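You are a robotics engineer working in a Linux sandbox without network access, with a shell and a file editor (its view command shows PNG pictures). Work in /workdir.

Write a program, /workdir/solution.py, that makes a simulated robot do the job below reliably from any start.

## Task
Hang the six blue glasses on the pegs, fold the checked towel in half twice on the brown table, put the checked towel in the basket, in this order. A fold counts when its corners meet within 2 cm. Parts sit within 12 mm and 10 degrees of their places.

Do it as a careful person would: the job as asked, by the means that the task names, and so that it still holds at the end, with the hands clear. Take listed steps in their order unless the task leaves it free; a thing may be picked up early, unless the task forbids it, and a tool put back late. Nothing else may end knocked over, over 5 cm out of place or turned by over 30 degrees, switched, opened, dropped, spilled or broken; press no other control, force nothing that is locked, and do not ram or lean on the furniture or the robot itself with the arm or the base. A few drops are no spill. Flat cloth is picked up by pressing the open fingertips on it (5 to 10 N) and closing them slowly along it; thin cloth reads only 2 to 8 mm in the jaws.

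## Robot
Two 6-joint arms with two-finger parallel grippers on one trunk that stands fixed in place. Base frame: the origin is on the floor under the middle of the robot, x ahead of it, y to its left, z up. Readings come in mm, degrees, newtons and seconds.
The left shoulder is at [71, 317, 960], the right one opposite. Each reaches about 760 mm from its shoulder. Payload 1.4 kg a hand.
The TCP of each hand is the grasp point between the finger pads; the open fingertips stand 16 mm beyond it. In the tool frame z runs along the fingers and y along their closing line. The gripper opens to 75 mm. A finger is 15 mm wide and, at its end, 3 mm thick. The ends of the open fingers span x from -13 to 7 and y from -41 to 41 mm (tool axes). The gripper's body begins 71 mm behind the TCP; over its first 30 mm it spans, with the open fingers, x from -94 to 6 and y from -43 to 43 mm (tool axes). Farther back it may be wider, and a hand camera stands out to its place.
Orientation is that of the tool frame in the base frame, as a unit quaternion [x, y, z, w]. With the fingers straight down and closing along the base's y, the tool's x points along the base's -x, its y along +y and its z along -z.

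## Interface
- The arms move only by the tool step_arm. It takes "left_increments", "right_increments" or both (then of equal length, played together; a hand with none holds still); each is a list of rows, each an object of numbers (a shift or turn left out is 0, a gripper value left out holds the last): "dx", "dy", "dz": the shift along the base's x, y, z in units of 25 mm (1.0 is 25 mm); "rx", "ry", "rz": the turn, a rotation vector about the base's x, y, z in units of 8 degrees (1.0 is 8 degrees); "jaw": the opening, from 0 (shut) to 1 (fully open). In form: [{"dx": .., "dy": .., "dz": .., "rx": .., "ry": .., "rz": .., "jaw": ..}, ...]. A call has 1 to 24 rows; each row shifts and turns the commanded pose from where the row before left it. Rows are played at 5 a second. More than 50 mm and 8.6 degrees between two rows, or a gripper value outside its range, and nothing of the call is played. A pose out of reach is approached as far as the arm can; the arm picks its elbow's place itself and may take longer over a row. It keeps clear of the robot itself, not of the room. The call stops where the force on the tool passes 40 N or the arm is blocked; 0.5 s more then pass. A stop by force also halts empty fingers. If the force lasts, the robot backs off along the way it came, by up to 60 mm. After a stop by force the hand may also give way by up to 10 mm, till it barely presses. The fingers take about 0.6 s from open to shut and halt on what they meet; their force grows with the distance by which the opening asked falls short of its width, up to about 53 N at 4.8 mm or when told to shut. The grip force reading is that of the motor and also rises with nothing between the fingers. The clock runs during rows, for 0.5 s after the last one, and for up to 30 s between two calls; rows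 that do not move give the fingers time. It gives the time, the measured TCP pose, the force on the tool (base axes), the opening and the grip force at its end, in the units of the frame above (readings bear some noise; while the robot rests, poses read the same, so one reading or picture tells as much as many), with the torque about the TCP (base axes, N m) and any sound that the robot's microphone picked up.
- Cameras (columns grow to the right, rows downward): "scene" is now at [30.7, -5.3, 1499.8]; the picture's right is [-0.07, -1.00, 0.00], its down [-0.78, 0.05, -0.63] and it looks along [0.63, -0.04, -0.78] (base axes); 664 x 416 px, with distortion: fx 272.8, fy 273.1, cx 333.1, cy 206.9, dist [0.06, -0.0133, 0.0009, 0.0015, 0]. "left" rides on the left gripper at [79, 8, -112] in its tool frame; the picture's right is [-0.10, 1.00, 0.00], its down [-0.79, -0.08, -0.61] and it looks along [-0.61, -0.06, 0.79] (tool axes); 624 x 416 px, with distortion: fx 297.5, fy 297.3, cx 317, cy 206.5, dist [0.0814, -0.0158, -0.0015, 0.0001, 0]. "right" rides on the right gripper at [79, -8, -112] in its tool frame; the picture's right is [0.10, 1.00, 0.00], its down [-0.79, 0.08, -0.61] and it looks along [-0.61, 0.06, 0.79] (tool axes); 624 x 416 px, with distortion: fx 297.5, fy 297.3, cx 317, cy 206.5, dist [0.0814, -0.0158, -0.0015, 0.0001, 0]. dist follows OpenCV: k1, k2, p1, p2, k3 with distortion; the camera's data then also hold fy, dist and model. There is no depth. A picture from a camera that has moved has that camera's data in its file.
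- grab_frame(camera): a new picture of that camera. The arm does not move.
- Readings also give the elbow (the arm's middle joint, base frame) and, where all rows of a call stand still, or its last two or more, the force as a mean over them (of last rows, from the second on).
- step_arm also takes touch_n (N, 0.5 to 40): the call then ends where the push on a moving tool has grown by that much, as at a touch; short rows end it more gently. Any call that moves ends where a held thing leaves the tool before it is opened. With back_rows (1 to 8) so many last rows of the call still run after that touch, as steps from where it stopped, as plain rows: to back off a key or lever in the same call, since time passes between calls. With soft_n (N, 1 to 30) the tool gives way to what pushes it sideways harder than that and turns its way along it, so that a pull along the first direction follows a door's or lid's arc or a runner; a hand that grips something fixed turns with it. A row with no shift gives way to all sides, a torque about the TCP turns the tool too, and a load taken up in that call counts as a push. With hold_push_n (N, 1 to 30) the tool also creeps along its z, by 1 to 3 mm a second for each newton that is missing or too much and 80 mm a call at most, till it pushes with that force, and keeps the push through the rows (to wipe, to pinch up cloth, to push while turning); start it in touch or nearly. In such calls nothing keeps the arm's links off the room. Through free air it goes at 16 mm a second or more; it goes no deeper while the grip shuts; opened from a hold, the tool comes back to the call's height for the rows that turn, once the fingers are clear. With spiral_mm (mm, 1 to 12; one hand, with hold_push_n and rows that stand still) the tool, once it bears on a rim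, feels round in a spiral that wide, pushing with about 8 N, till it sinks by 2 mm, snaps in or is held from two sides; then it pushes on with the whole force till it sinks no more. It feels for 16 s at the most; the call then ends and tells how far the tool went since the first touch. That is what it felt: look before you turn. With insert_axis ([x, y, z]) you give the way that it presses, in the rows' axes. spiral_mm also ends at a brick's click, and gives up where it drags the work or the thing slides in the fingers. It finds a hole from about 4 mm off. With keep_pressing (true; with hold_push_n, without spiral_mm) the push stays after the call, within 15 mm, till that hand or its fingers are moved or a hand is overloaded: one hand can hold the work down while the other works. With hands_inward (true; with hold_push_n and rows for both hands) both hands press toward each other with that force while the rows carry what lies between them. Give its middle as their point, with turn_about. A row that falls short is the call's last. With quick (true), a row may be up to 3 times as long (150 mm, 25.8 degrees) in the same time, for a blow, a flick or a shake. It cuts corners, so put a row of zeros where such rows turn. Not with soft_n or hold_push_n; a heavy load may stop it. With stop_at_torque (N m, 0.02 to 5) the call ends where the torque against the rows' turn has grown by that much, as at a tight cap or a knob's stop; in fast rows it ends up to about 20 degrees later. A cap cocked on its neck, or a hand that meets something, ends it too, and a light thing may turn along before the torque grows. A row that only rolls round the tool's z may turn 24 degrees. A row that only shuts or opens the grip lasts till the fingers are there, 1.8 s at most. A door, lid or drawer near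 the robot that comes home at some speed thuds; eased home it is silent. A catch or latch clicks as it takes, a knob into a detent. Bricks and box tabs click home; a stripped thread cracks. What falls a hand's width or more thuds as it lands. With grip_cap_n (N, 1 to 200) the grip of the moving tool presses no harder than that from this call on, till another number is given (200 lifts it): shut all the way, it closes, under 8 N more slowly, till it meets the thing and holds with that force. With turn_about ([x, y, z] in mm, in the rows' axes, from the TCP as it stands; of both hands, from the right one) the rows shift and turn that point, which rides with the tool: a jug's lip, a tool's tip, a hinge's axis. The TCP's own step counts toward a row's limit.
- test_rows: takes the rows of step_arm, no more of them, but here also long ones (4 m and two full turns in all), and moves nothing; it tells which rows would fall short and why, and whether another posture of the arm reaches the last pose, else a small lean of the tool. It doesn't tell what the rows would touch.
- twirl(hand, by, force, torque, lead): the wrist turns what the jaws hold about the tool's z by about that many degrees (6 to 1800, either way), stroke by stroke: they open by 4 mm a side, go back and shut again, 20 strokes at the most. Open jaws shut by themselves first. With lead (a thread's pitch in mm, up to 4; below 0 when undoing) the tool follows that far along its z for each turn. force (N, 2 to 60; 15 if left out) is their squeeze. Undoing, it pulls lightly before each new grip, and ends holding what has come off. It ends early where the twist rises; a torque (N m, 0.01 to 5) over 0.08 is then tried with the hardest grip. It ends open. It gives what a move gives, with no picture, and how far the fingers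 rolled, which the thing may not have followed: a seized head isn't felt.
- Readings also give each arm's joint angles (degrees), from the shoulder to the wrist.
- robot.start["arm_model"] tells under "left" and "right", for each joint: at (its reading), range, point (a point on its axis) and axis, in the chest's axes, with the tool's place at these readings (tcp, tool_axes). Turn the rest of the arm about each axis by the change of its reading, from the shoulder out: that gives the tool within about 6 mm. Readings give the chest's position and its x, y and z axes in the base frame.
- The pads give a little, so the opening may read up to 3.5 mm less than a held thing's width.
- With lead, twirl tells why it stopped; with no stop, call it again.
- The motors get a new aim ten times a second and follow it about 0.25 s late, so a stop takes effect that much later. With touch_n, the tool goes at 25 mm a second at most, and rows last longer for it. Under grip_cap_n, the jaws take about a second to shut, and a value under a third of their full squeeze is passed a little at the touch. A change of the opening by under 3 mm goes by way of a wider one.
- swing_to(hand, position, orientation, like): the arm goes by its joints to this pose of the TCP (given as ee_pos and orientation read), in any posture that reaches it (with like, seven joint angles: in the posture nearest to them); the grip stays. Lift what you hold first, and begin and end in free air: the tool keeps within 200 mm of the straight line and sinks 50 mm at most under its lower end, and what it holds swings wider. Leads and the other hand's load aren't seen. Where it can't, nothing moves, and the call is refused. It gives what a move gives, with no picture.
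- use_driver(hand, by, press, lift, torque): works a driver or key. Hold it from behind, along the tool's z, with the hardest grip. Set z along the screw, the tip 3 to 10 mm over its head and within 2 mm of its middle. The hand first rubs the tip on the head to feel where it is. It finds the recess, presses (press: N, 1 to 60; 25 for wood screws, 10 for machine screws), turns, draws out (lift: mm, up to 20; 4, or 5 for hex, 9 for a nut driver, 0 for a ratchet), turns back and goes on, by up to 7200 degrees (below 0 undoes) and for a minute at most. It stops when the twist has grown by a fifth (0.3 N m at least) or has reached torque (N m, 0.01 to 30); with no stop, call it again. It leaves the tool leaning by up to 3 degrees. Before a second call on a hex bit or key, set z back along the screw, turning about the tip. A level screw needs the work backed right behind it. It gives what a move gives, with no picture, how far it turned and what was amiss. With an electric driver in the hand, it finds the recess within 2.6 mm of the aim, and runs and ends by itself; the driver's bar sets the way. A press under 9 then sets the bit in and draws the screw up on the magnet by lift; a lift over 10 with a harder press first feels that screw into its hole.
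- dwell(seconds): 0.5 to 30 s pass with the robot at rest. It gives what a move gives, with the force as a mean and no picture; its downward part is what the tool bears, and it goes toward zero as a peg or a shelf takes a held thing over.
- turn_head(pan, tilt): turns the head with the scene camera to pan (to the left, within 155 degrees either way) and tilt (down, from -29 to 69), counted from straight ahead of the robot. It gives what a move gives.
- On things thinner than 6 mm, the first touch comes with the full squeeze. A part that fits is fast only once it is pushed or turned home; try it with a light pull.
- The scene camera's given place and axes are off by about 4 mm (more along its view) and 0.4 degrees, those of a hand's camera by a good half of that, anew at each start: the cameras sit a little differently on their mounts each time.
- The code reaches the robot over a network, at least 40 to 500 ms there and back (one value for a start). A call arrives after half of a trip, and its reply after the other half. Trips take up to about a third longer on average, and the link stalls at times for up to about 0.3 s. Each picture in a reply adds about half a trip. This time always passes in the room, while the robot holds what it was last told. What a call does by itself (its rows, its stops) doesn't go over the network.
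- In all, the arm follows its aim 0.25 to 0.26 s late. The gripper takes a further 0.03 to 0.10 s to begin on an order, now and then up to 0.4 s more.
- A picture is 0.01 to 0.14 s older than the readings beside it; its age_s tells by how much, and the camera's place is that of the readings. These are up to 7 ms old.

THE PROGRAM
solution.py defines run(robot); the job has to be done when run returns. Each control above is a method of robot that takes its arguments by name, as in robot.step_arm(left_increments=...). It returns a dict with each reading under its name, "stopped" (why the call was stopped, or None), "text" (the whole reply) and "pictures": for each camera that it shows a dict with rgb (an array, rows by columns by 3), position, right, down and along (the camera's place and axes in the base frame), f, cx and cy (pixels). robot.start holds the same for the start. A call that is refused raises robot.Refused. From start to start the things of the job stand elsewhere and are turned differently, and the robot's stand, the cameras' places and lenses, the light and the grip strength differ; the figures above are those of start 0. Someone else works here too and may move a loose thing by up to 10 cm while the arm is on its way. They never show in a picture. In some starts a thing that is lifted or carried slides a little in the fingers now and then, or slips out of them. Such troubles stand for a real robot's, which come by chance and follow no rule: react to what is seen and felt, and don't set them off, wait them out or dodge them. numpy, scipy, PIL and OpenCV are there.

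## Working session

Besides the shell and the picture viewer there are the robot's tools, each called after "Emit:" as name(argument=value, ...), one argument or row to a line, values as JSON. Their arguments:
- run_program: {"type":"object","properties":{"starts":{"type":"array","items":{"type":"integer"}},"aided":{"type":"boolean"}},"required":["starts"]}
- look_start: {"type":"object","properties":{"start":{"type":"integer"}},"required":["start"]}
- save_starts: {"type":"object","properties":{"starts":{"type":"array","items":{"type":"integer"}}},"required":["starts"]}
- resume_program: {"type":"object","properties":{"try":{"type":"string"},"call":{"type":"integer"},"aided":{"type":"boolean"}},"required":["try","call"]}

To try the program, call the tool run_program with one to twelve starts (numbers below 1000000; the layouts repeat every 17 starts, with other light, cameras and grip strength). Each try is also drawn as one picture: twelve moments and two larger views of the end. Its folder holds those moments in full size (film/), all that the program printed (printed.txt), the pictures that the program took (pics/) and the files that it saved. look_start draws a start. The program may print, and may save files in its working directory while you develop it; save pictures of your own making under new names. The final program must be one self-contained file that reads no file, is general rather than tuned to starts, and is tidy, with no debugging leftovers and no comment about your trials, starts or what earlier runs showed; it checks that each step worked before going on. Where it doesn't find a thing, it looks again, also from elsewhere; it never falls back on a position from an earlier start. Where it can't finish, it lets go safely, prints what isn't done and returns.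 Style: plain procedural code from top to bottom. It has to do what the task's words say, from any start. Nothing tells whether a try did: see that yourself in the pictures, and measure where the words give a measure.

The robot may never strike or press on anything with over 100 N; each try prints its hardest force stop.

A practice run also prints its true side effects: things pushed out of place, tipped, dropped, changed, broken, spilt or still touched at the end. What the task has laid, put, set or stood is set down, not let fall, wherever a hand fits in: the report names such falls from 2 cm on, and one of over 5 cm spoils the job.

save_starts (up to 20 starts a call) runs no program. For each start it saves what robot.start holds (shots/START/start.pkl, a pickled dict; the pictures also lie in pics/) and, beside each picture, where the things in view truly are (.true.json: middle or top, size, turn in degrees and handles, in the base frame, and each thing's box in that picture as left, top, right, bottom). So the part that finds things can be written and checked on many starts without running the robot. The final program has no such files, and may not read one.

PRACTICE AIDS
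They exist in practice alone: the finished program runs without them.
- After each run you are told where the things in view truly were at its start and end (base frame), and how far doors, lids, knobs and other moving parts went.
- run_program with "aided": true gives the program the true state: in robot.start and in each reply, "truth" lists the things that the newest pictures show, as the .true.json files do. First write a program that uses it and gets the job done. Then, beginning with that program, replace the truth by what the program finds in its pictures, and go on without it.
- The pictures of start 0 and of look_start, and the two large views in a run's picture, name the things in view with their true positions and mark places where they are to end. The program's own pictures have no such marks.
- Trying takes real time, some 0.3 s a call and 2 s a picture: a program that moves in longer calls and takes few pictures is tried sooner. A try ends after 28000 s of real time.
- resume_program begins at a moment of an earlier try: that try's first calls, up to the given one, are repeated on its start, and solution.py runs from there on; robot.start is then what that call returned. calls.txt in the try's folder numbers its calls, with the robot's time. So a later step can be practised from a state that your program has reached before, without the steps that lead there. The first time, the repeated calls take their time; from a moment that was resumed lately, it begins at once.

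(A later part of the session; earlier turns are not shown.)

```bash
cd /workdir/dev; cat parts/p1_arm* parts/p2_cam*
```

```text
"""Hang six glasses on their pegs, spread and fold the towel twice, lay it in the basket.

Lengths are in mm and angles in degrees, in the robot's base frame.
A pose is a pair (place of the fingertips, rotation matrix of the tool).
"""
import itertools
from types import SimpleNamespace

import cv2
import numpy as np
from scipy import ndimage as ndi
from scipy.optimize import minimize
from scipy.spatial.transform import Rotation

HANDS = ("left", "right")
OTHER = {"left": "right", "right": "left"}
SIDES = {"left": 1, "right": -1}
TABLE = 750.0
UP = np.array([0.0, 0.0, 1.0])
TIP = np.array([5.0, 0.0, 16.0])                            # fingertips in the tool frame
CAMERA = np.array([80.0, 0.0, -135.0])                      # a hand's camera, from the fingertips
TRUNK = (192.0, 892.0)                                      # x and z within which a camera meets the trunk
FULL_JAW = 75.0
POSTURE = np.array([0.0, 30.0, 88.0, 38.0, 90.0, 0.0])      # usual joint angles at work
ELBOW_BEND = 31.0                                           # a straighter arm reads false forces
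FRICTION = np.array([0.22, 1.0, 1.0, 0.98, 0.76, 0.85])     # how far each joint trails its aim
DROOP = np.array([0.0, -0.1, 0.2, 0.15, 0.1, 0.05])         # where it rests without friction
STIFFNESS = np.array([80.0, 80.0, 80.0, 10.0, 10.0, 10.0])  # N m per radian

bot = SimpleNamespace()


class Trouble(Exception):
    """A step cannot be finished."""


class Miss(Exception):
    """One attempt at a step went wrong; another may work."""


# ---------------------------------------------------------------- geometry

def unit(v):
    return np.asarray(v, float) / (np.linalg.norm(v) + 1e-12)


def dist(a, b):
    return float(np.linalg.norm(np.asarray(a, float) - b))


def at(xy, z):
    return np.array([xy[0], xy[1], z], float)


def heading(v):
    return float(np.degrees(np.arctan2(v[1], v[0])))


def toward(angle):
    return np.array([np.cos(np.radians(angle)), np.sin(np.radians(angle))])


def wrap(angle, period=360.0):
    return (angle + period / 2) % period - period / 2


def turn(vector):
    """Rotation matrix of a rotation vector given in degrees."""
    return cv2.Rodrigues(np.radians(np.asarray(vector, float)))[0]


def turn_between(a, b):
    """Rotation vector, in degrees, that takes the axes a to the axes b."""
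    return np.degrees(Rotation.from_matrix(b @ a.T).as_rotvec())


def tool(azimuth, tilt, roll=0.0):
    """Fingers that lean from straight down by tilt, toward azimuth."""
    return turn([0, 0, azimuth]) @ turn([0, 180 - tilt, 0]) @ turn([0, 0, roll])


# ---------------------------------------------------------------- kinematics

def read_arm_model(start, hand):
    model = start["arm_model"][hand]
    chest, axes = np.array(start["chest position"]), np.array(start["chest axes"]).T
    used = [i for i, (low, high) in enumerate(model["range"]) if high > low]
    tool_axes = Rotation.from_matrix(axes @ np.array(model["tool_axes"]).T).as_matrix()
    return SimpleNamespace(
        used=used, zero=np.array(model["at"])[used], range=np.array(model["range"])[used].T,
        points=np.array(model["point"])[used] @ axes.T + chest,
        axes=np.array([unit(axes @ model["axis"][i]) for i in used]),
        tip=axes @ model["tcp"] + chest + tool_axes @ TIP, tool=tool_axes,
        side=np.zeros(6),       # which way each joint last turned, from -1 to 1
        errors=np.zeros(24))    # offset, gain and play of the joints, error of the camera's mount


def chain(hand, q):
    """Pose at the joint angles q, and a point and the axis of each joint."""
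    arm = bot.arm[hand]
    R, shift, points, axes = np.eye(3), np.zeros(3), [], []
    for point, axis, angle in zip(arm.points, arm.axes, q - arm.zero):
        points.append(R @ point + shift)
        axes.append(R @ axis)
        step = turn(axis * angle)
        shift, R = shift + R @ (point - step @ point), R @ step
    return R @ arm.tip + shift, R @ arm.tool, np.array(points), np.array(axes)


def forward(hand, q):
    """Pose at the joint angles q, and the joints' Jacobian (per radian)."""
    tip, R, points, axes = chain(hand, q)
    return tip, R, np.c_[np.cross(axes, tip - points), axes].T


def arm_balls(hand, q):
    """Centres and radii of balls that cover an arm, its gripper's body and its camera."""
    tip, R, points, _ = chain(hand, q)
    spine = [*points[1:5], tip - 135 * R[:, 2]]
    balls = [(a + (b - a) * s, 52) for a, b in zip(spine, spine[1:]) for s in np.linspace(0, 1, 6)]
    balls += [(tip + R @ offset, radius) for offset, radius in (
        ((-40, 25, -105), 42), ((-40, -25, -105), 42), ((-5, 0, -50), 28),
        ((40, 0, -150), 22), (CAMERA, 26))]
    return np.array([np.r_[centre, radius] for centre, radius in balls])


def true_joints(q, side, errors):
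    """The angles at which the joints truly stand when they read q."""
    return q + errors[:6] + errors[6:12] * (q - POSTURE) / 50 - errors[12:18] * side


def read_joints(angles, side, errors):
    """What the joints read when they truly stand at these angles."""
    return POSTURE + (angles - true_joints(POSTURE, side, errors)) / (1 + errors[6:12] / 50)


def bearing(hand, p):
    return heading(np.asarray(p)[:2] - bot.arm[hand].points[0, :2])


def inverse(hand, pose, q=None, margin=3.0):
    """True joint angles for a pose, and by how much they fall short of it."""
    arm = bot.arm[hand]
    if q is None:
        q = np.r_[bearing(hand, pose[0]) * arm.axes[0, 2], POSTURE[1:]]
    low, high = true_joints(arm.range + [[margin], [-margin]], 0, arm.errors)
    low[2] = ELBOW_BEND + 1.5 * margin
    weight = np.array([1, 1, 1, 150, 150, 150.0])
    for _ in range(40):
        p, R, J = forward(hand, q)
        miss = weight * np.r_[pose[0] - p, np.radians(turn_between(R, pose[1]))]
        if np.linalg.norm(miss) < 0.1:
            break
        J = J * weight[:, None]
        step = np.degrees(np.linalg.solve(J.T @ J + 50 * np.eye(6), J.T @ miss))
        stuck = ((q <= low) & (step < 0)) | ((q >= high) & (step > 0))
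        if stuck.any():
            J[:, stuck] = 0
            step = np.degrees(np.linalg.solve(J.T @ J + 50 * np.eye(6), J.T @ miss))
        if np.abs(step).max() < 0.005:
            break
        q = np.clip(q + step * min(1.0, 20 / np.abs(step).max()), low, high)
    return q, float(np.linalg.norm(miss))


def reaches(hand, pose, margin=6.0):
    camera = pose[0] + pose[1] @ CAMERA
    if dist(camera[:2], bot.arm[hand].points[0, :2]) < 104 or (camera[0] < TRUNK[0] and camera[2] < TRUNK[1]):
        return False
    return inverse(hand, pose, margin=margin)[1] < 1


def leaned(hand, p, R):
    """The pose at p with the axes R, leaned outward or inward no more than the arm needs."""
    across = np.cross(at(toward(bearing(hand, p)), 0), UP)
    poses = [(np.asarray(p, float), turn(across * lean) @ R) for lean in
             [*range(0, 80, 5), -8, -16, -24, -32]]
    return next((pose for pose in poses if reaches(hand, pose)), poses[9])


def arms_gap(goals):
    """The gap between the two arms at these joint angles; an arm without any stays where it is."""
    a, b = (arm_balls(hand, goals.get(hand, bot.arm[hand].goal)) for hand in HANDS)
    return (np.linalg.norm(a[:, None, :3] - b[:, :3], axis=2) - a[:, 3:] - b[:, 3]).min()


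def clearance(poses):
    return arms_gap({hand: inverse(hand, pose)[0] for hand, pose in poses.items()})


def joints(hand):
    return np.array(bot.now[hand + "_joint angles"], float)[bot.arm[hand].used]


def angles(hand):
    return true_joints(joints(hand), bot.arm[hand].side, bot.arm[hand].errors)


def where(hand):
    """The true pose of a hand."""
    return forward(hand, angles(hand))[:2]


def width(hand):
    return bot.now[hand + "_width"]


# ---------------------------------------------------------------- motion

def connect(robot):
    bot.robot, bot.now = robot, robot.start
    bot.arm = {hand: read_arm_model(robot.start, hand) for hand in HANDS}
    bot.head_error = np.zeros(6)
    bot.balance = {}
    for hand in HANDS:
        restart_aim(hand, joints(hand), False)


def restart_aim(hand, sent, unsure):
    """Take the place where a hand stands as its aim; sent is what its motors were last told."""
    arm = bot.arm[hand]
    arm.sent, arm.unsure, arm.goal = sent, unsure, angles(hand)
    arm.aim, arm.push = where(hand), np.zeros(3)


def send(targets, jaws=None, **options):
    """Play joint targets, one a row, as the shifts and turns that step_arm takes."""
    count = max(len(qs) for qs in targets.values())
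    for first in range(0, count, 24):
        rows = {}
        for hand, qs in targets.items():
            arm = bot.arm[hand]
            poses = [forward(hand, q)[:2] for q in [arm.sent] + qs[first:first + 24]]
            arm.sent = qs[first:first + 24][-1]
            rows[hand + "_increments"] = []
            for i, ((p0, R0), (p1, R1)) in enumerate(zip(poses, poses[1:])):
                change = np.r_[(p1 - R1 @ TIP - p0 + R0 @ TIP) / 25, turn_between(R0, R1) / 8]
                row = dict(zip(("dx", "dy", "dz", "rx", "ry", "rz"), change.tolist()))
                if jaws and hand in jaws:
                    row["jaw"] = float(np.broadcast_to(jaws[hand], count)[first + i]) / FULL_JAW
                rows[hand + "_increments"].append(row)
        bot.now = bot.robot.step_arm(**rows, **options)
        dbg_call(targets)  #DBG
        if bot.now["stopped"] or "out of reach" in bot.now["text"]:
            for hand in targets:
                restart_aim(hand, joints(hand), True)
            raise Miss(bot.now["stopped"] or "an arm fell short of its pose")


def spring(hand, q, force):
    """How far the aim of the soft joints must lie beyond q to press with this force."""
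    return np.degrees(forward(hand, q)[2][:3].T @ force / 1000 / STIFFNESS)


def fit_rows(targets, jaws):
    """Put rows between those that shift or turn more than a row may."""
    count = len(next(iter(targets.values())))
    parts = np.ones(count, int)
    for hand, qs in targets.items():
        poses = [forward(hand, q)[:2] for q in [bot.arm[hand].sent] + qs]
        for i, ((p0, R0), (p1, R1)) in enumerate(zip(poses, poses[1:])):
            size = max(dist(p0, p1) / 45, np.linalg.norm(turn_between(R0, R1)) / 8.2)
            parts[i] = max(parts[i], int(size) + 1)
    for hand, qs in targets.items():
        before = [bot.arm[hand].sent] + qs
        targets[hand] = [a + (b - a) * (k + 1) / n
                         for a, b, n in zip(before, qs, parts) for k in range(n)]
    return targets, {hand: np.repeat(np.broadcast_to(jaw, count), parts)
                     for hand, jaw in (jaws or {}).items()}


def follow(paths, jaws=None, push=None, **options):
    """Lead the hands along lists of poses, with the joints' friction made up for."""
    goals = {hand: list(itertools.accumulate(path, lambda q, pose: inverse(hand, pose, q)[0], initial=bot.arm[hand].goal))
             for hand, path in paths.items()}
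    gaps = [arms_gap(dict(zip(goals, row))) for row in zip(*goals.values())]
    dbg_follow(paths, goals, gaps)  #DBG
    if min(gaps) < min(4, gaps[0] - 3):
        raise Miss("the arms would touch each other")
    targets = {}
    for hand, path in paths.items():
        arm = bot.arm[hand]
        force = np.zeros(3) if push is None else np.asarray(push[hand], float)
        targets[hand] = []
        for row, q in enumerate(goals[hand][1:], 1):
            arm.side = np.clip(arm.side + (q - arm.goal) / 0.3, -1, 1)
            share = min(1.0, row / min(3, len(path)))
            sent = (read_joints(q, arm.side, arm.errors) + FRICTION * arm.side - DROOP
                    + spring(hand, q, arm.push + (force - arm.push) * share))
            targets[hand].append(np.clip(sent, arm.range[0] + 2.5, arm.range[1] - 2.5))
            arm.goal = q
        arm.aim, arm.push = path[-1], force
    send(*fit_rows(targets, jaws), **options)


def blend(a, b, share):
    return a[0] + (b[0] - a[0]) * share, turn(turn_between(a[1], b[1]) * share) @ a[1]


def travel(routes, step=35.0, jaws=None, rest=0, **options):
    """Move the hands together in straight legs through poses; step is the mm a row."""
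    paths = {hand: [] for hand in routes}
    for leg in range(len(next(iter(routes.values())))):
        ends = {hand: (paths[hand][-1] if leg else bot.arm[hand].aim, route[leg])
                for hand, route in routes.items()}
        count = int(max(max(dist(a[0], b[0]) / step,
                            np.linalg.norm(turn_between(a[1], b[1])) / 6.5)
                        for a, b in ends.values())) + 1
        for hand, (a, b) in ends.items():
            paths[hand] += [blend(a, b, (i + 1) / count) for i in range(count)]
    follow({hand: path + path[-1:] * rest for hand, path in paths.items()}, jaws, **options)


def go(hand, *route, jaw=None, **options):
    travel({hand: route}, jaws=None if jaw is None else {hand: jaw}, **options)


def raised(pose, by):
    return pose[0] + UP * by, pose[1]


def settle(hands, within=2.5, tries=2):
    """Nudge the joints that keep the hands off their aim."""
    for _ in range(tries):
        targets = {}
        for hand in hands:
            arm = bot.arm[hand]
            p, R, J = forward(hand, angles(hand))
            if dist(p, arm.aim[0]) < within and np.linalg.norm(turn_between(R, arm.aim[1])) < within:
                continue
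            miss, held = arm.goal - angles(hand), arm.sent + DROOP - joints(hand)
            onward = miss * arm.side > 0.5 * np.abs(miss)
            effect = np.radians(np.abs(miss)) * np.maximum(np.linalg.norm(J[:3], axis=0), 80)
            off = effect > np.where(onward, 0.8, 1.4)
            arm.side = np.where(off, np.sign(miss), arm.side)
            lead = np.where(onward, held, 0.8 * FRICTION * arm.side)
            sent = read_joints(arm.goal, arm.side, arm.errors) + lead - DROOP
            targets[hand] = [np.where(off, sent, arm.sent)] * 3
        if not targets:
            return
        send(*fit_rows(targets, None))


def set_jaws(jaws, rows=3):
    """Move the fingers evenly to these openings while the arms keep their aim and push."""
    steps = {hand: np.r_[np.clip(np.linspace(width(hand), jaw, rows + 1)[1:], 0, FULL_JAW), jaw]
             for hand, jaw in jaws.items()}
    # Rows that stand quite still would each wait for the fingers, so the wrist rolls a little.
    rolls = [np.r_[0, 0, 0, 0, 0, 0.3 * ((rows - row) % 2 if row < rows else 0)] for row in range(1, rows + 2)]
    send({hand: [bot.arm[hand].sent + roll for roll in rolls] for hand in jaws}, steps)


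def lag(hand):
    """How far a hand stands from its aim."""
    return where(hand)[0] - bot.arm[hand].aim[0]

# ---------------------------------------------------------------- cameras

TABLE_HUE = np.array([0.41, -0.43])     # log(red / green), log(blue / green) of the lit table


def look(camera):
    """A new picture, with the joint readings it was taken at."""
    view = dict(bot.robot.grab_frame(camera=camera)["pictures"][camera], name=camera)
    view["read"] = (np.array(view["position"], float),
                    Rotation.from_matrix([view["right"], view["down"], view["along"]]).as_matrix())
    view["joints"] = {hand: joints(hand) for hand in HANDS}
    view["sides"] = {hand: bot.arm[hand].side for hand in HANDS}
    view["widths"] = {hand: width(hand) for hand in HANDS}
    add_colours(view)
    return correct(view)


def add_colours(view):
    """Log colour ratios u and v, balanced so that the table has its known hue."""
    rgb = cv2.GaussianBlur(view["rgb"].astype(np.float32), (0, 0), 0.8)
    log = np.log(rgb + 8)
    hue = np.dstack([log[..., 0] - log[..., 1], log[..., 2] - log[..., 1]])
    bright = rgb[::3, ::3, 0] > 60
    samples, earlier = hue[::3, ::3][bright], bot.balance.setdefault(view["name"], [])
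    mode, radii = TABLE_HUE, (0.25, 0.15, 0.08, 0.06)
    if len(earlier) > 4:
        mode, radii = np.median(earlier, axis=0)[:2], (0.06, 0.06)
    for radius in radii:
        near = np.linalg.norm(samples - mode, axis=1) < radius
        if near.sum() > 100:
            mode = np.median(samples[near], axis=0)
    level = np.median(rgb[::3, ::3, 0][bright][near]) if near.sum() > 100 else 140.0
    if near.sum() > 2500 or not earlier:
        earlier.append([*mode, level])
    else:
        *mode, level = np.median(earlier, axis=0)
    hue += (TABLE_HUE - mode).astype(np.float32)
    view.update(u=hue[..., 0], v=hue[..., 1], light=rgb / level)


def corrected(view, errors):
    """Place and axes of a camera, given the errors of its arm and of its mount."""
    place, axes = view["read"]
    place, axes = place + errors[-6:-3] @ axes, turn(errors[-3:]) @ axes
    if view["name"] in HANDS:
        hand = view["name"]
        q, side = view["joints"][hand], view["sides"][hand]
        (p0, R0, _), (p1, R1, _) = forward(hand, q), forward(hand, true_joints(q, side, errors))
        place, axes = p1 + R1 @ R0.T @ (place - p0), axes @ R0 @ R1.T
    return place, axes


def correct(view):
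    arm = bot.arm.get(view["name"])
    view["place"], view["axes"] = corrected(view, arm.errors if arm else bot.head_error)
    return view


def project(view, points):
    """Pixels of points; those far outside the view get a pixel outside the picture."""
    X = (np.asarray(points, float) - view["place"]) @ view["axes"].T
    depth = np.maximum(X[..., 2], 1e-6)
    x, y = X[..., 0] / depth, X[..., 1] / depth
    outside = np.hypot(x, y) > 1.8
    x, y = np.where(outside, -1.8, x), np.where(outside, -1.8, y)
    k1, k2, p1, p2, k3 = view["dist"]
    r2 = np.minimum(x * x + y * y, 3.3)
    gain = 1 + r2 * (k1 + r2 * (k2 + r2 * k3))
    return np.stack([view["f"] * (x * gain + 2 * p1 * x * y + p2 * (r2 + 2 * x * x)) + view["cx"],
                     view["fy"] * (y * gain + 2 * p2 * x * y + p1 * (r2 + 2 * y * y)) + view["cy"]], -1)


def sight_lines(view, pixels):
    """Directions of pixels in the camera's own axes, scaled to a depth of 1."""
    if not len(pixels):
        return np.zeros((0, 3))
    K = np.array([[view["f"], 0, view["cx"]], [0, view["fy"], view["cy"]], [0, 0, 1.0]])
    flat = cv2.undistortPoints(np.asarray(pixels, float).reshape(-1, 1, 2), K,
                               np.array(view["dist"], float))[:, 0]
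    return np.c_[flat, np.ones(len(flat))]


def on_level(place, axes, lines, z):
    rays = lines @ axes
    return place + rays * ((z - place[2]) / np.minimum(rays[:, 2], -1e-3))[:, None]


def robot_mask(view):
    """The pixels that the robot itself may cover."""
    mask = np.zeros(view["u"].shape, np.uint8)
    for hand in HANDS:
        q = true_joints(view["joints"][hand], view["sides"][hand], bot.arm[hand].errors)
        tip, R, _ = forward(hand, q)
        half = view["widths"][hand] / 2
        parts = [[(x, side * (half + y), z) for xs, ys, z in (((-14, 4), (-2, 5), 2), ((-30, 8), (-2, 36), -78))
                  for x in xs for y in ys] for side in (-1, 1)]
        parts.append(list(itertools.product((-60, 8), (-62, 62), (-95, -72))))
        for part in parts:
            pixels = project(view, tip + np.array(part) @ R.T)
            if pixels.min() > -150:
                cv2.fillConvexPoly(mask, cv2.convexHull(pixels.astype(np.int32)), 1)
        for ball in arm_balls(hand, q) if hand != view["name"] else []:
            reach, pixel = dist(ball[:3], view["place"]), project(view, ball[:3])
            depth = (ball[:3] - view["place"]) @ view["axes"][2]
            if depth > 0.5 * reach:
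                cv2.circle(mask, pixel.astype(int).tolist(), int(view["f"] * ball[3] * reach / depth ** 2), 1, -1)
    return mask > 0


def plan_grid(centre, half, cell):
    """Points of a square map seen from above; its rows run along x and its columns along y."""
    steps = np.arange(-half, half + cell / 2, cell)
    return np.dstack(np.meshgrid(centre[0] + steps, centre[1] + steps, indexing="ij"))


def from_above(view, layer, grid, z=TABLE, outside=0.0):
    """A layer of a picture, resampled on a map at the height z."""
    pixels = project(view, np.dstack([grid, np.full(grid.shape[:2], z)])).astype(np.float32)
    return cv2.remap(layer.astype(np.float32), pixels[..., 0], pixels[..., 1], cv2.INTER_LINEAR,
                     borderValue=outside)


def disc(radius):
    return cv2.getStructuringElement(cv2.MORPH_ELLIPSE, (2 * int(radius) + 1,) * 2)


def grown(mask, cells):
    return cv2.dilate(mask.astype(np.uint8), disc(cells)) > 0


def shrunk(mask, cells):
    return cv2.erode(mask.astype(np.uint8), disc(cells)) > 0


def biggest(mask, weight=None):
    labels, count = ndi.label(mask)
    sizes = ndi.sum(mask if weight is None else weight, labels, np.arange(1, count + 1))
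    return labels == 1 + np.argmax(sizes) if count else mask


def map_point(grid, cell_index):
    return grid[0, 0] + np.asarray(cell_index, float) * (grid[1, 1] - grid[0, 0])


# ---------------------------------------------------------------- calibration

def table_spots(view):
    """Sight lines to the light spots of the table cloth."""
    grid = plan_grid((600, 50), 640, 2.0)
    plain = np.hypot(view["u"] - 0.39, 0.7 * (view["v"] + 0.44)) < 0.11
    plain = ndi.binary_erosion(ndi.binary_closing(plain, iterations=2), iterations=3)
    known = (from_above(view, plain, grid) > 0.99).astype(np.float32)
    shade = from_above(view, np.log(view["light"][..., :2].sum(2) + 0.05), grid) * known
    fine, coarse = (cv2.GaussianBlur(shade, (0, 0), s) / (cv2.GaussianBlur(known, (0, 0), s) + 1e-3)
                    for s in (2.2, 8))
    spots = (fine - coarse) * known
    peaks = (spots == ndi.maximum_filter(spots, 13)) & (spots > 0.035)
    peaks &= ndi.distance_transform_edt(known) > 5
    found = []
    for i, j in np.argwhere(peaks[6:-6, 6:-6]):
        patch = np.maximum(spots[i:i + 13, j:j + 13] - 0.5 * spots[i + 6, j + 6], 0)
        point = at(map_point(grid, np.array(ndi.center_of_mass(patch)) + (i, j)), TABLE)
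        if unit(view["place"] - point)[2] > 0.3:
            found.append(point)
    return sight_lines(view, project(view, found) if found else [])


def pair_spots(place, axes, lines, marks, within):
    """Pairs (spot of a hand's picture, spot of the scene picture) that lie in the same direction."""
    rays, wanted = lines @ axes, marks - place
    cosine = (rays / np.linalg.norm(rays, axis=1)[:, None]) @ (
        wanted / np.linalg.norm(wanted, axis=1)[:, None]).T
    angle = np.degrees(np.arccos(np.minimum(cosine.max(1), 1)))
    return np.flatnonzero(angle < within), cosine.argmax(1)[angle < within], angle


def first_offsets(hand, views, marks):
    """Joint offsets that give the twist of the tool at which most spots agree."""
    frames = [forward(hand, view["joints"][hand]) for view in views]

    def agreement(twist):
        total = 0.0
        for view, (tip, R, _) in zip(views, frames):
            spin = turn(R @ twist)
            angle = pair_spots(tip + spin @ (view["read"][0] - tip), view["read"][1] @ spin.T,
                               view["spots"], marks, 0)[2]
            total += np.exp(-(angle / 1.8) ** 2).sum()
        return total - 0.01 * np.dot(twist, twist)

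    twist = max(itertools.product(np.arange(-7.5, 8, 1.5), repeat=3), key=agreement)
    J = np.vstack([J / [[8], [8], [8], [0.02], [0.02], [0.02]] for _, _, J in frames])
    wanted = np.concatenate([np.r_[0, 0, 0, R @ twist / 0.02] for _, R, _ in frames])
    return np.linalg.lstsq(J, wanted, rcond=None)[0]


def slopes(function, x, step=0.02):
    """Value of a function and its Jacobian."""
    value = function(x)
    return value, np.array([(function(x + dx) - value) / step for dx in step * np.eye(len(x))]).T


def calibrate(scene, views, tolerance):
    """Find the errors of both arms and of the cameras from spots that two cameras both see."""
    for view in [scene] + views:
        if "spots" not in view:
            view["spots"] = table_spots(view)
    views = [view for view in views if len(view["spots"]) > 1]
    marks = on_level(*scene["read"], scene["spots"], TABLE)
    spread = np.r_[1, 3, 3, 3, 2, 2, [0.8] * 6, 0.15, 0.1, 0.1, 0.3, 0.3, 0.3, [1.5] * 3, [0.2] * 3]
    usual = np.r_[np.zeros(12), 0.1, 0, 0, 0.2, 0.3, 0.1, np.zeros(6)]
    spread, usual = np.r_[spread, spread, 3, 3, 5, [0.35] * 3], np.r_[usual, usual, np.zeros(6)]
    x = usual.copy()
    for k, hand in enumerate(HANDS):
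        own = [view for view in views if view["name"] == hand]
        if len(own) < 3 or len(marks) < 6:
            return False
        x[24 * k:24 * k + 6] = first_offsets(hand, own, marks)

    for within in (3.5, 3.0, 2.5, 2.0, 2.0, 1.6, 1.6):
        normal, pull = np.diag(spread ** -2.0), (usual - x) / spread ** 2
        left_over = {hand: [] for hand in HANDS}
        marks = on_level(*corrected(scene, x[48:]), scene["spots"], TABLE)
        for view in views:
            hand = view["name"]
            used = np.r_[24 * HANDS.index(hand) + np.arange(24), 48:54]
            own, other, _ = pair_spots(*corrected(view, x[used[:24]]), view["spots"], marks, within)

            def misses(errors):
                place, axes = corrected(view, errors[:24])
                X = (on_level(*corrected(scene, errors[24:]), scene["spots"][other], TABLE) - place) @ axes.T
                q = view["joints"][hand]
                tip = forward(hand, true_joints(q, 0, errors))[0] - forward(hand, q)[0]
                return np.r_[(X - view["spots"][own] * X[:, 2:])[:, :2].ravel(), tip / 10]

            miss, J = slopes(misses, x[used])
            slack = J[:, :6] * 0.15
            weight = np.linalg.inv(np.diag(4 + miss ** 2) + slack @ slack.T)
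            normal[np.ix_(used, used)] += J.T @ weight @ J
            pull[used] -= J.T @ weight @ miss
            left_over[hand] += list(np.abs(miss[:-3]))
        x += np.linalg.solve(normal, pull)
    dbg("calib", [(len(m) // 2, round(float(np.median(m)), 2)) for m in left_over.values()], sum(len(v["spots"]) for v in views), len(marks), "\n", x[:24], "\n", x[24:48], x[48:])  #DBG
    for k, hand in enumerate(HANDS):
        bot.arm[hand].errors = x[24 * k:24 * k + 24]
        bot.arm[hand].goal, bot.arm[hand].aim = angles(hand), where(hand)
    bot.head_error = x[48:]
    return all(len(miss) >= 36 and np.median(miss) < tolerance for miss in left_over.values())


def ready_pose(hand):
    """Where a hand waits, clear of the table and of the scene camera's view."""
    return np.array([250.0, 430.0 * SIDES[hand], 1000.0]), tool(30 * SIDES[hand], 25)


def swing_home(hand):
    """Go to the waiting place by the joints, which also makes the motors' aim known again."""
    arm = bot.arm[hand]
    q = read_joints(inverse(hand, ready_pose(hand))[0], 0, arm.errors)
    tip, R, _ = forward(hand, q)
    like = np.zeros(7)
    like[arm.used] = q
    try:
        bot.now = bot.robot.swing_to(hand=hand, position=(tip - R @ TIP).tolist(), like=like.tolist(),
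                                     orientation=Rotation.from_matrix(R).as_quat().tolist())
    except bot.robot.Refused:
        dbg("swing refused")  #DBG
        return
    restart_aim(hand, q, bool(bot.now["stopped"]))
    dbg("swing"); dbg_call([hand])  #DBG


def park(hands=HANDS):
    """Rise, and take the hands back to their waiting places."""
    routes = {}
    for hand in hands:
        p, R = bot.arm[hand].aim
        if dist(p, ready_pose(hand)[0]) > 8 or bot.arm[hand].unsure:
            routes[hand] = [leaned(hand, at(p, max(p[2], 890)), R), ready_pose(hand)]
    try:
        if routes:
            travel(routes, step=44, rest=1)
    except Miss:
        for hand in routes:
            bot.arm[hand].unsure = True
    for hand in 2 * list(hands):
        if bot.arm[hand].unsure:
            swing_home(hand)


def survey():
    """Look at the table from many postures, and calibrate the arms and the cameras with it."""
    travel({hand: [ready_pose(hand)] for hand in HANDS}, step=44)
    bot.now = bot.robot.turn_head(pan=6, tilt=52)
    bot.first_scene, bot.views = look("scene"), []
    stops = [(400, 430, 950, 12, 0, 0), (450, 330, 910, 22, 12, 15), (390, 200, 950, 14, -12, -18),
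             (470, 60, 920, 30, 10, 20), (380, -20, 905, 16, 25, -5), (420, 120, 905, 24, -10, 0),
             (500, 400, 930, 40, 0, -15), (400, 300, 905, 6, 14, 12)]
    for again in (0, 1):
        for x, y, z, tilt, yaw, roll in stops:
            places = {"left": np.array([x + 30 * again, y, z]),
                      "right": np.array([x + 30 * again, y - 370, z])}
            travel({hand: [(p, tool(bearing(hand, p) + yaw, tilt + 6 * again + 10 * (p[1] > 0 and hand == "right"), roll))]
                    for hand, p in places.items()}, step=44, rest=2)
            bot.views += [look(hand) for hand in HANDS]
        if calibrate(bot.first_scene, bot.views, 2.2 + again):
            return
    raise Trouble("the cameras do not agree on where the table is")
```

```bash
cd /workdir/dev; cat parts/p3_glass*
```

```text
# ---------------------------------------------------------------- seeing the glasses and the stand

GLASS = ((28.4, 0.0), (25.45, 47.5), (22.5, 95.0))      # radius at each height, rim down
PEG = ((21.7, 0.0), (15.0, 64.0), (11.0, 69.0))
PLATE = TABLE + 6
RING = np.array([at(toward(angle), 0) for angle in range(0, 360, 15)])


def solid(foot, profile, axes=np.eye(3)):
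    return foot + np.vstack([RING * radius + UP * height for radius, height in profile]) @ axes.T


def on_stand(stand, points):
    """Points given in the axes of the stand (x, y, turn), in the base frame."""
    return at(stand, PLATE) + np.array(points, float) @ turn([0, 0, stand[2]]).T


def pegs(stand):
    return on_stand(stand, list(itertools.product((-36.25, 36.25), (-72, 0, 72), [0])))


def stand_solids(stand):
    plate = on_stand(stand, list(itertools.product((-69.5, 69.5), np.linspace(-110, 110, 4), (-6, 0))))
    return [plate] + [solid(peg, PEG) for peg in pegs(stand)]


def paint(view, solids):
    """The pixels that these convex solids cover."""
    mask = np.zeros(view["u"].shape, np.uint8)
    for points in solids:
        X = (points - view["place"]) @ view["axes"].T
        points = points[np.hypot(X[:, 0], X[:, 1]) < 1.8 * X[:, 2]]
        if len(points) > 5:
            hull = cv2.convexHull(project(view, points).astype(np.float32))[:, 0]
            out = hull - hull.mean(0)
            hull -= 0.5 * out / (np.linalg.norm(out, axis=1)[:, None] + 1e-6)
            cv2.fillConvexPoly(mask, np.round(hull * 16).astype(np.int32), 1, shift=4)
    return mask


def evidence(view):
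    """For each pixel, from -1 to 1, whether it shows a blue glass and whether the red stand."""
    u, v, free = view["u"], view["v"], ~robot_mask(view)
    blue = np.clip((v - u - 0.12) / 0.2, -1, 1)
    blue = np.where(view["light"][..., 2] > 0.25, blue, np.minimum(blue, -0.3))
    red = np.clip(np.minimum(u - 0.55, u + v - 0.28) / 0.12, -1, 1)
    return (blue * free).astype(np.float32), (red * (free & ~grown(blue > 0, 2))).astype(np.float32)


def fit(view, layer, solids_of, guess, spread):
    """The values near guess whose solids best cover the layer, and their share of agreement."""
    guess, spread = np.array(guess, float), np.array(spread, float)
    size = np.sqrt(paint(view, solids_of(guess)).sum() + 100.0)

    def cost(x):
        mask = paint(view, solids_of(guess + x * spread))
        return 0.3 * x @ x - cv2.mean(layer, mask)[0] * cv2.countNonZero(mask) / size

    x = np.zeros(len(guess))
    for step in (0.8, -0.3):
        simplex = x + np.vstack([0 * x, step * np.eye(len(x))])
        x = minimize(cost, x, method="Nelder-Mead",
                     options=dict(initial_simplex=simplex, xatol=0.03, fatol=0.05, maxfev=120)).x
    under = layer[paint(view, solids_of(guess + x * spread)) > 0]
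    return guess + x * spread, float(under.sum() / (np.abs(under).sum() + 0.15 * len(under) + 20))


def fit_glass(view, blue, guess, others, spread=10):
    """Foot of the glass near guess, and how well it agrees with the picture."""
    layer = np.where(paint(view, [solid(foot, GLASS) for foot in others]) > 0, np.minimum(blue, 0), blue)
    xy, share = fit(view, layer, lambda xy: [solid(at(xy, guess[2]), GLASS)], guess[:2], (spread, spread))
    return at(xy, guess[2]), share


def find_stand(view, red):
    grid = plan_grid((550, 300), 400, 4.0)
    cover = cv2.blur(from_above(view, red, grid, PLATE), (55, 35))
    xy = grid[np.unravel_index(cover.argmax(), cover.shape)]
    guesses = [np.r_[xy, angle] for angle in (0, 60, -60)] + bot.stands[-1:]
    fits = [fit(view, red, stand_solids, guess, (25, 25, 15)) for guess in guesses]
    return max(fits, key=lambda found: red[paint(view, stand_solids(found[0])) > 0].sum())


def find_glasses(view, blue, known):
    """Feet of all glasses that stand in view, beginning with the known ones."""
    grid, glasses = plan_grid((550, 250), 450, 3.0), list(known)
    while len(glasses) < 6:
        layer = np.where(paint(view, [solid(foot, GLASS) for foot in glasses]) > 0, np.minimum(blue, 0), blue)
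        score = sum(cv2.filter2D(from_above(view, layer, grid, TABLE + 4 + height), -1,
                                 disc(radius / 3) / disc(radius / 3).sum()) for radius, height in GLASS)
        for foot in glasses:
            score[np.linalg.norm(grid - foot[:2], axis=2) < 45] = -1
        if score.max() < 0.5:
            break
        glasses.append(at(grid[np.unravel_index(score.argmax(), score.shape)], TABLE + 4))
        for i in 2 * list(range(len(glasses) - 1, len(known) - 1, -1)):
            if dist(glasses[i], glasses[-1]) < 140:
                glasses[i] = fit_glass(view, blue, glasses[i], glasses[:i] + glasses[i + 1:], 20)[0]
    return glasses


def glass_scene(view):
    """The loose glasses and the numbers of the pegs that bear one."""
    blue, red = evidence(view)
    stand, share = find_stand(view, red)
    if share < 0.3:
        raise Miss("the stand is not to be seen")
    if not bot.stands or np.abs(stand - bot.stands[-1]).max() > 5:
        bot.stands.append(stand)
        bot.stand = None
    places = pegs(stand)
    taken = []
    for i, peg in enumerate(places):
        tops = project(view, solid(peg, ((16, 95), (8, 95), (12, 60)))).round().astype(int)
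        under = blue[np.clip(tops[:, 1], 0, len(blue) - 1), np.clip(tops[:, 0], 0, blue.shape[1] - 1)]
        if (under > 0).mean() > 0.85:
            taken.append(i)
    loose = find_glasses(view, blue, places[taken])[len(taken):]
    dbg("scene: stand", stand, share, "taken", taken, "loose", np.array(loose).tolist() and np.array(loose)[:, :2].round().tolist())  #DBG
    return loose, taken


# ---------------------------------------------------------------- hanging the glasses

HOLD = np.array([-8.0, 0.0, -26.0])     # from the fingertips to where a glass's axis is gripped
TAPER = 0.124                           # of a glass's width, for each mm of its height
GRIP_HEIGHT = 77.0                      # above the rim
CARRY = 868.0                           # height of a carried rim: above all other glasses
JAW_AT_TRAY, JAW_AT_STAND = 69.0, 61.0


def glass_pose(foot, R):
    return foot + UP * GRIP_HEIGHT - R @ HOLD, R


def hand_gap(pose, opening, posts):
    """The gap between a hand and upright posts (x, y, radius, top)."""
    balls = [(x, side * (opening + thick) / 2, z, thick / 2) for side in (-1, 1) for x in (-14, -2)
             for z, thick in ((0, 3), (-15, 8), (-30, 14), (-50, 23))]
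    balls += [(x, y, -100, 16) for x in (-85, -45, -10) for y in (-45, 0, 45)]
    balls = np.array(balls + [(40, 0, -150, 22), (*CAMERA, 26), (0, 0, -150, 45)], float)
    centres, posts = pose[0] + balls[:, :3] @ pose[1].T, np.array(list(posts) + [(0, 0, 2000, TABLE - 20)])
    beside = np.linalg.norm(centres[:, None, :2] - posts[:, :2], axis=2) - posts[:, 2]
    above = centres[:, 2:] - posts[:, 3]
    gaps = np.where((beside > 0) & (above > 0), np.hypot(beside, above), np.maximum(beside, above))
    return (gaps - balls[:, 3:]).min()


def best_axes(foot, tilt, opening, posts):
    """The roomiest way to hold a glass at foot with this tilt: its merit and the tool's axes."""
    ways = []
    for yaw in (0, -10, 10, -20, 20, -32, 32, -45, 45, -60, 60):
        R = tool(bearing("left", foot) + yaw, tilt)
        ways.append((min(hand_gap(glass_pose(foot, R), opening, posts), 16) - abs(yaw) / 12, R))
    for merit, R in sorted(ways, key=lambda way: -way[0]):
        if all(reaches("left", glass_pose(at(foot, z), R)) for z in (CARRY, foot[2])):
            return merit, R
    return -100.0, None


def plan_carry(loose, taken):
    """Which glass goes on which peg next, and the tool's axes at either end."""
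    places, plans = pegs(bot.stand), []
    outer = np.sign(bearing("left", bot.stand))
    peg = max(set(range(6)) - set(taken), key=lambda i: 4 * places[i][0] + outer * places[i][1])

    def posts(glass):
        return ([(*foot[:2], 25, foot[2] + 95) for foot in loose + list(places[taken]) if foot is not glass]
                + [(*places[i][:2], 17, PLATE + 69) for i in range(6) if i != peg])

    tilts = [tilt for tilt in range(5, 66, 5) if best_axes(places[peg], tilt, JAW_AT_STAND, [])[1] is not None]
    for tilt, glass in itertools.product(tilts[:5], loose):
        room, pick = best_axes(glass, tilt, JAW_AT_TRAY, posts(glass))
        more_room, put = best_axes(places[peg], tilt, JAW_AT_STAND, posts(glass))
        if pick is not None and put is not None:
            merit = min(room, more_room) + (room + more_room) / 4 - abs(tilt - 10) / 5 - glass[0] / 30 + outer * glass[1] / 60
            plans.append((merit, glass, peg, pick, put))
            if merit >= max(plan[0] for plan in plans): best = (room, more_room, tilt, peg, glass)  #DBG
    if not plans:
        raise Trouble("a glass or its peg is out of reach")
    dbg("plan", *best)  #DBG
    return max(plans, key=lambda plan: plan[0])[1:]


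def measure_stand():
    """The stand's place as the left hand's own camera sees it."""
    seen, found = bot.stands[-1], []
    azimuth = bearing("left", seen)
    for back, height, tilt in ((135, 905, 28), (75, 895, 38)):
        go("left", leaned("left", at(seen[:2] - back * toward(azimuth), height), tool(azimuth, tilt)),
           jaw=FULL_JAW, step=44, rest=2)
        view = look("left")
        x, share = fit(view, evidence(view)[1], lambda x: [points + UP * x[3] for points in stand_solids(x)],
                       np.r_[seen, 0], (8, 8, 1.5, 3))
        dbg("stand", x - np.r_[seen, 0], share)  #DBG
        found += [x[:3]] if share > 0.3 else []
    if not found:
        raise Miss("the stand is not where it was")
    return np.mean(found, axis=0)


def glass_slide():
    """How far the held glass has slid down; the fingers close along its taper as it does."""
    if width("left") < 40:
        raise Miss("the glass slipped out of the fingers")
    slid = max(bot.grip - width("left"), 0) / TAPER
    bot.held, bot.grip = bot.held - UP @ where("left")[1] * slid, width("left")
    return slid


def pick_glass(glass, R, others):
    """Look at the glass from close by, grip it and lift it. Gives the place it stood at."""
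    outward = at(toward(heading(R[:, 1]) - 90), 0)
    go("left", leaned("left", at(glass, 915) - 25 * outward, tool(heading(outward), 12)),
       jaw=JAW_AT_TRAY, step=44, rest=2)
    view = look("left")
    blue = evidence(view)[0]
    others = [fit_glass(view, blue, foot, [glass] + others[:i] + others[i + 1:], 5)[0]
              if dist(foot, glass) < 140 else foot for i, foot in enumerate(others)]
    foot, share = fit_glass(view, blue, glass, others)
    dbg("glass", glass, foot - glass, share)  #DBG
    if share < 0.6 or dist(foot, glass) > 18:
        raise Miss("the glass is not where it was")
    pose = glass_pose(foot, R)
    go("left", raised(pose, 70), raised(pose, 45), step=25)
    go("left", pose, step=14, rest=2)
    if lag("left")[2] > 10:
        raise Miss("the fingers met something beside the glass")
    settle(["left"], within=7, tries=1)
    set_jaws({"left": 0}, rows=5)
    if not 43 < width("left") < 58:
        raise Miss("the glass is not in the fingers")
    tip, axes = where("left")
    bot.held, bot.grip = (foot - tip) @ axes, width("left")
    go("left", raised(pose, 25), step=10)
    go("left", raised(pose, CARRY - foot[2] + 4), step=25)
    return foot


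def see_held_glass(view, blue, R, others):
    """Where the held glass's foot is, in the tool frame; the glass stood upright at the axes R."""
    tip, axes = where("left")
    seen_through = [(0.98 * radius, height) for radius, height in GLASS]

    def placed(x):
        upright, pitch, across = axes @ R.T, turn(axes[:, 1] * x[3]), axes[:, 1]
        shift = np.cross(across, upright[:, 2]) * x[0] + across * x[1] + upright[:, 2] * x[2]
        return tip + axes @ HOLD + pitch @ axes @ (bot.held - HOLD) + shift, pitch @ upright

    layer = np.where(paint(view, [solid(foot, GLASS) for foot in others]) > 0, np.minimum(blue, 0), blue)
    x, share = fit(view, layer, lambda x: [solid(placed(x)[0], seen_through, placed(x)[1])],
                   np.zeros(4), (4, 2, 5, 4))
    dbg("held", x, share)  #DBG
    return (placed(x)[0] - tip) @ axes


def lower_glass(place, R):
    """Set the held glass down at a place and leave it. Tells whether it got all the way down."""
    def pose(height):
        return at(place, height) - R @ bot.held, R

    go("left", pose(CARRY), pose(PLATE + 86), step=18, rest=2)
    settle(["left"], within=6, tries=1)
    for height in (PLATE + 45, place[2] - 3):
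        go("left", pose(height), step=12, rest=2)
        if lag("left")[2] > 14:
            go("left", pose(CARRY), step=18)
            return False
    set_jaws({"left": JAW_AT_STAND}, rows=4)
    go("left", pose(place[2] + 30), step=12)
    go("left", pose(place[2] + 85), step=25)
    return True


def put_glass(peg, R, others):
    """Check the grip and the stand from close by, and let the held glass down over a peg."""
    outward, place = at(toward(heading(R[:, 1]) - 90), 0), pegs(bot.stand)[peg]
    ahead = at(place, CARRY + 4) - 50 * outward - R @ bot.held, R
    go("left", *[leaned("left", *raised(pose, 24)) for pose in (bot.arm["left"].aim, ahead)], ahead, step=28, rest=2)
    glass_slide()
    view = look("left")
    blue, red = evidence(view)
    bot.held = see_held_glass(view, blue, R, others)
    under = red[paint(view, stand_solids(bot.stand)) > 0]
    dbg("stand agrees", under.sum() / (np.abs(under).sum() + 1500))  #DBG
    return under.sum() > -0.25 * (np.abs(under).sum() + 1500) and lower_glass(place, R)


def hang_one_glass():
    """Hang the next glass. Tells whether all of them hang already."""
    park(["left"])
    loose, taken = glass_scene(look("scene"))
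    if len(taken) == 6:
        return True
    if not loose:
        raise Miss("a glass is missing")
    if bot.stand is None:
        bot.stand = measure_stand()
    if bot.tray is None:
        bot.tray = np.r_[np.mean(loose, axis=0)[:2], 0]
    glass, peg, pick, put = plan_carry(loose, taken)
    others = [foot for foot in loose if foot is not glass] + list(pegs(bot.stand)[taken])
    foot = pick_glass(glass, pick, others)
    if glass_slide() > 14 or not put_glass(peg, put, others):
        dbg("PUT BACK")  #DBG
        bot.stand = None
        lower_glass(foot, pick)
    return False


def hang_glasses():
    bot.stands, bot.tray = [], None
    for _ in range(16):
        try:
            if hang_one_glass():
                return
        except Miss as miss:
            dbg("MISS", miss)  #DBG
            set_jaws({"left": JAW_AT_TRAY})
    raise Trouble("not all glasses hang on their pegs")
```

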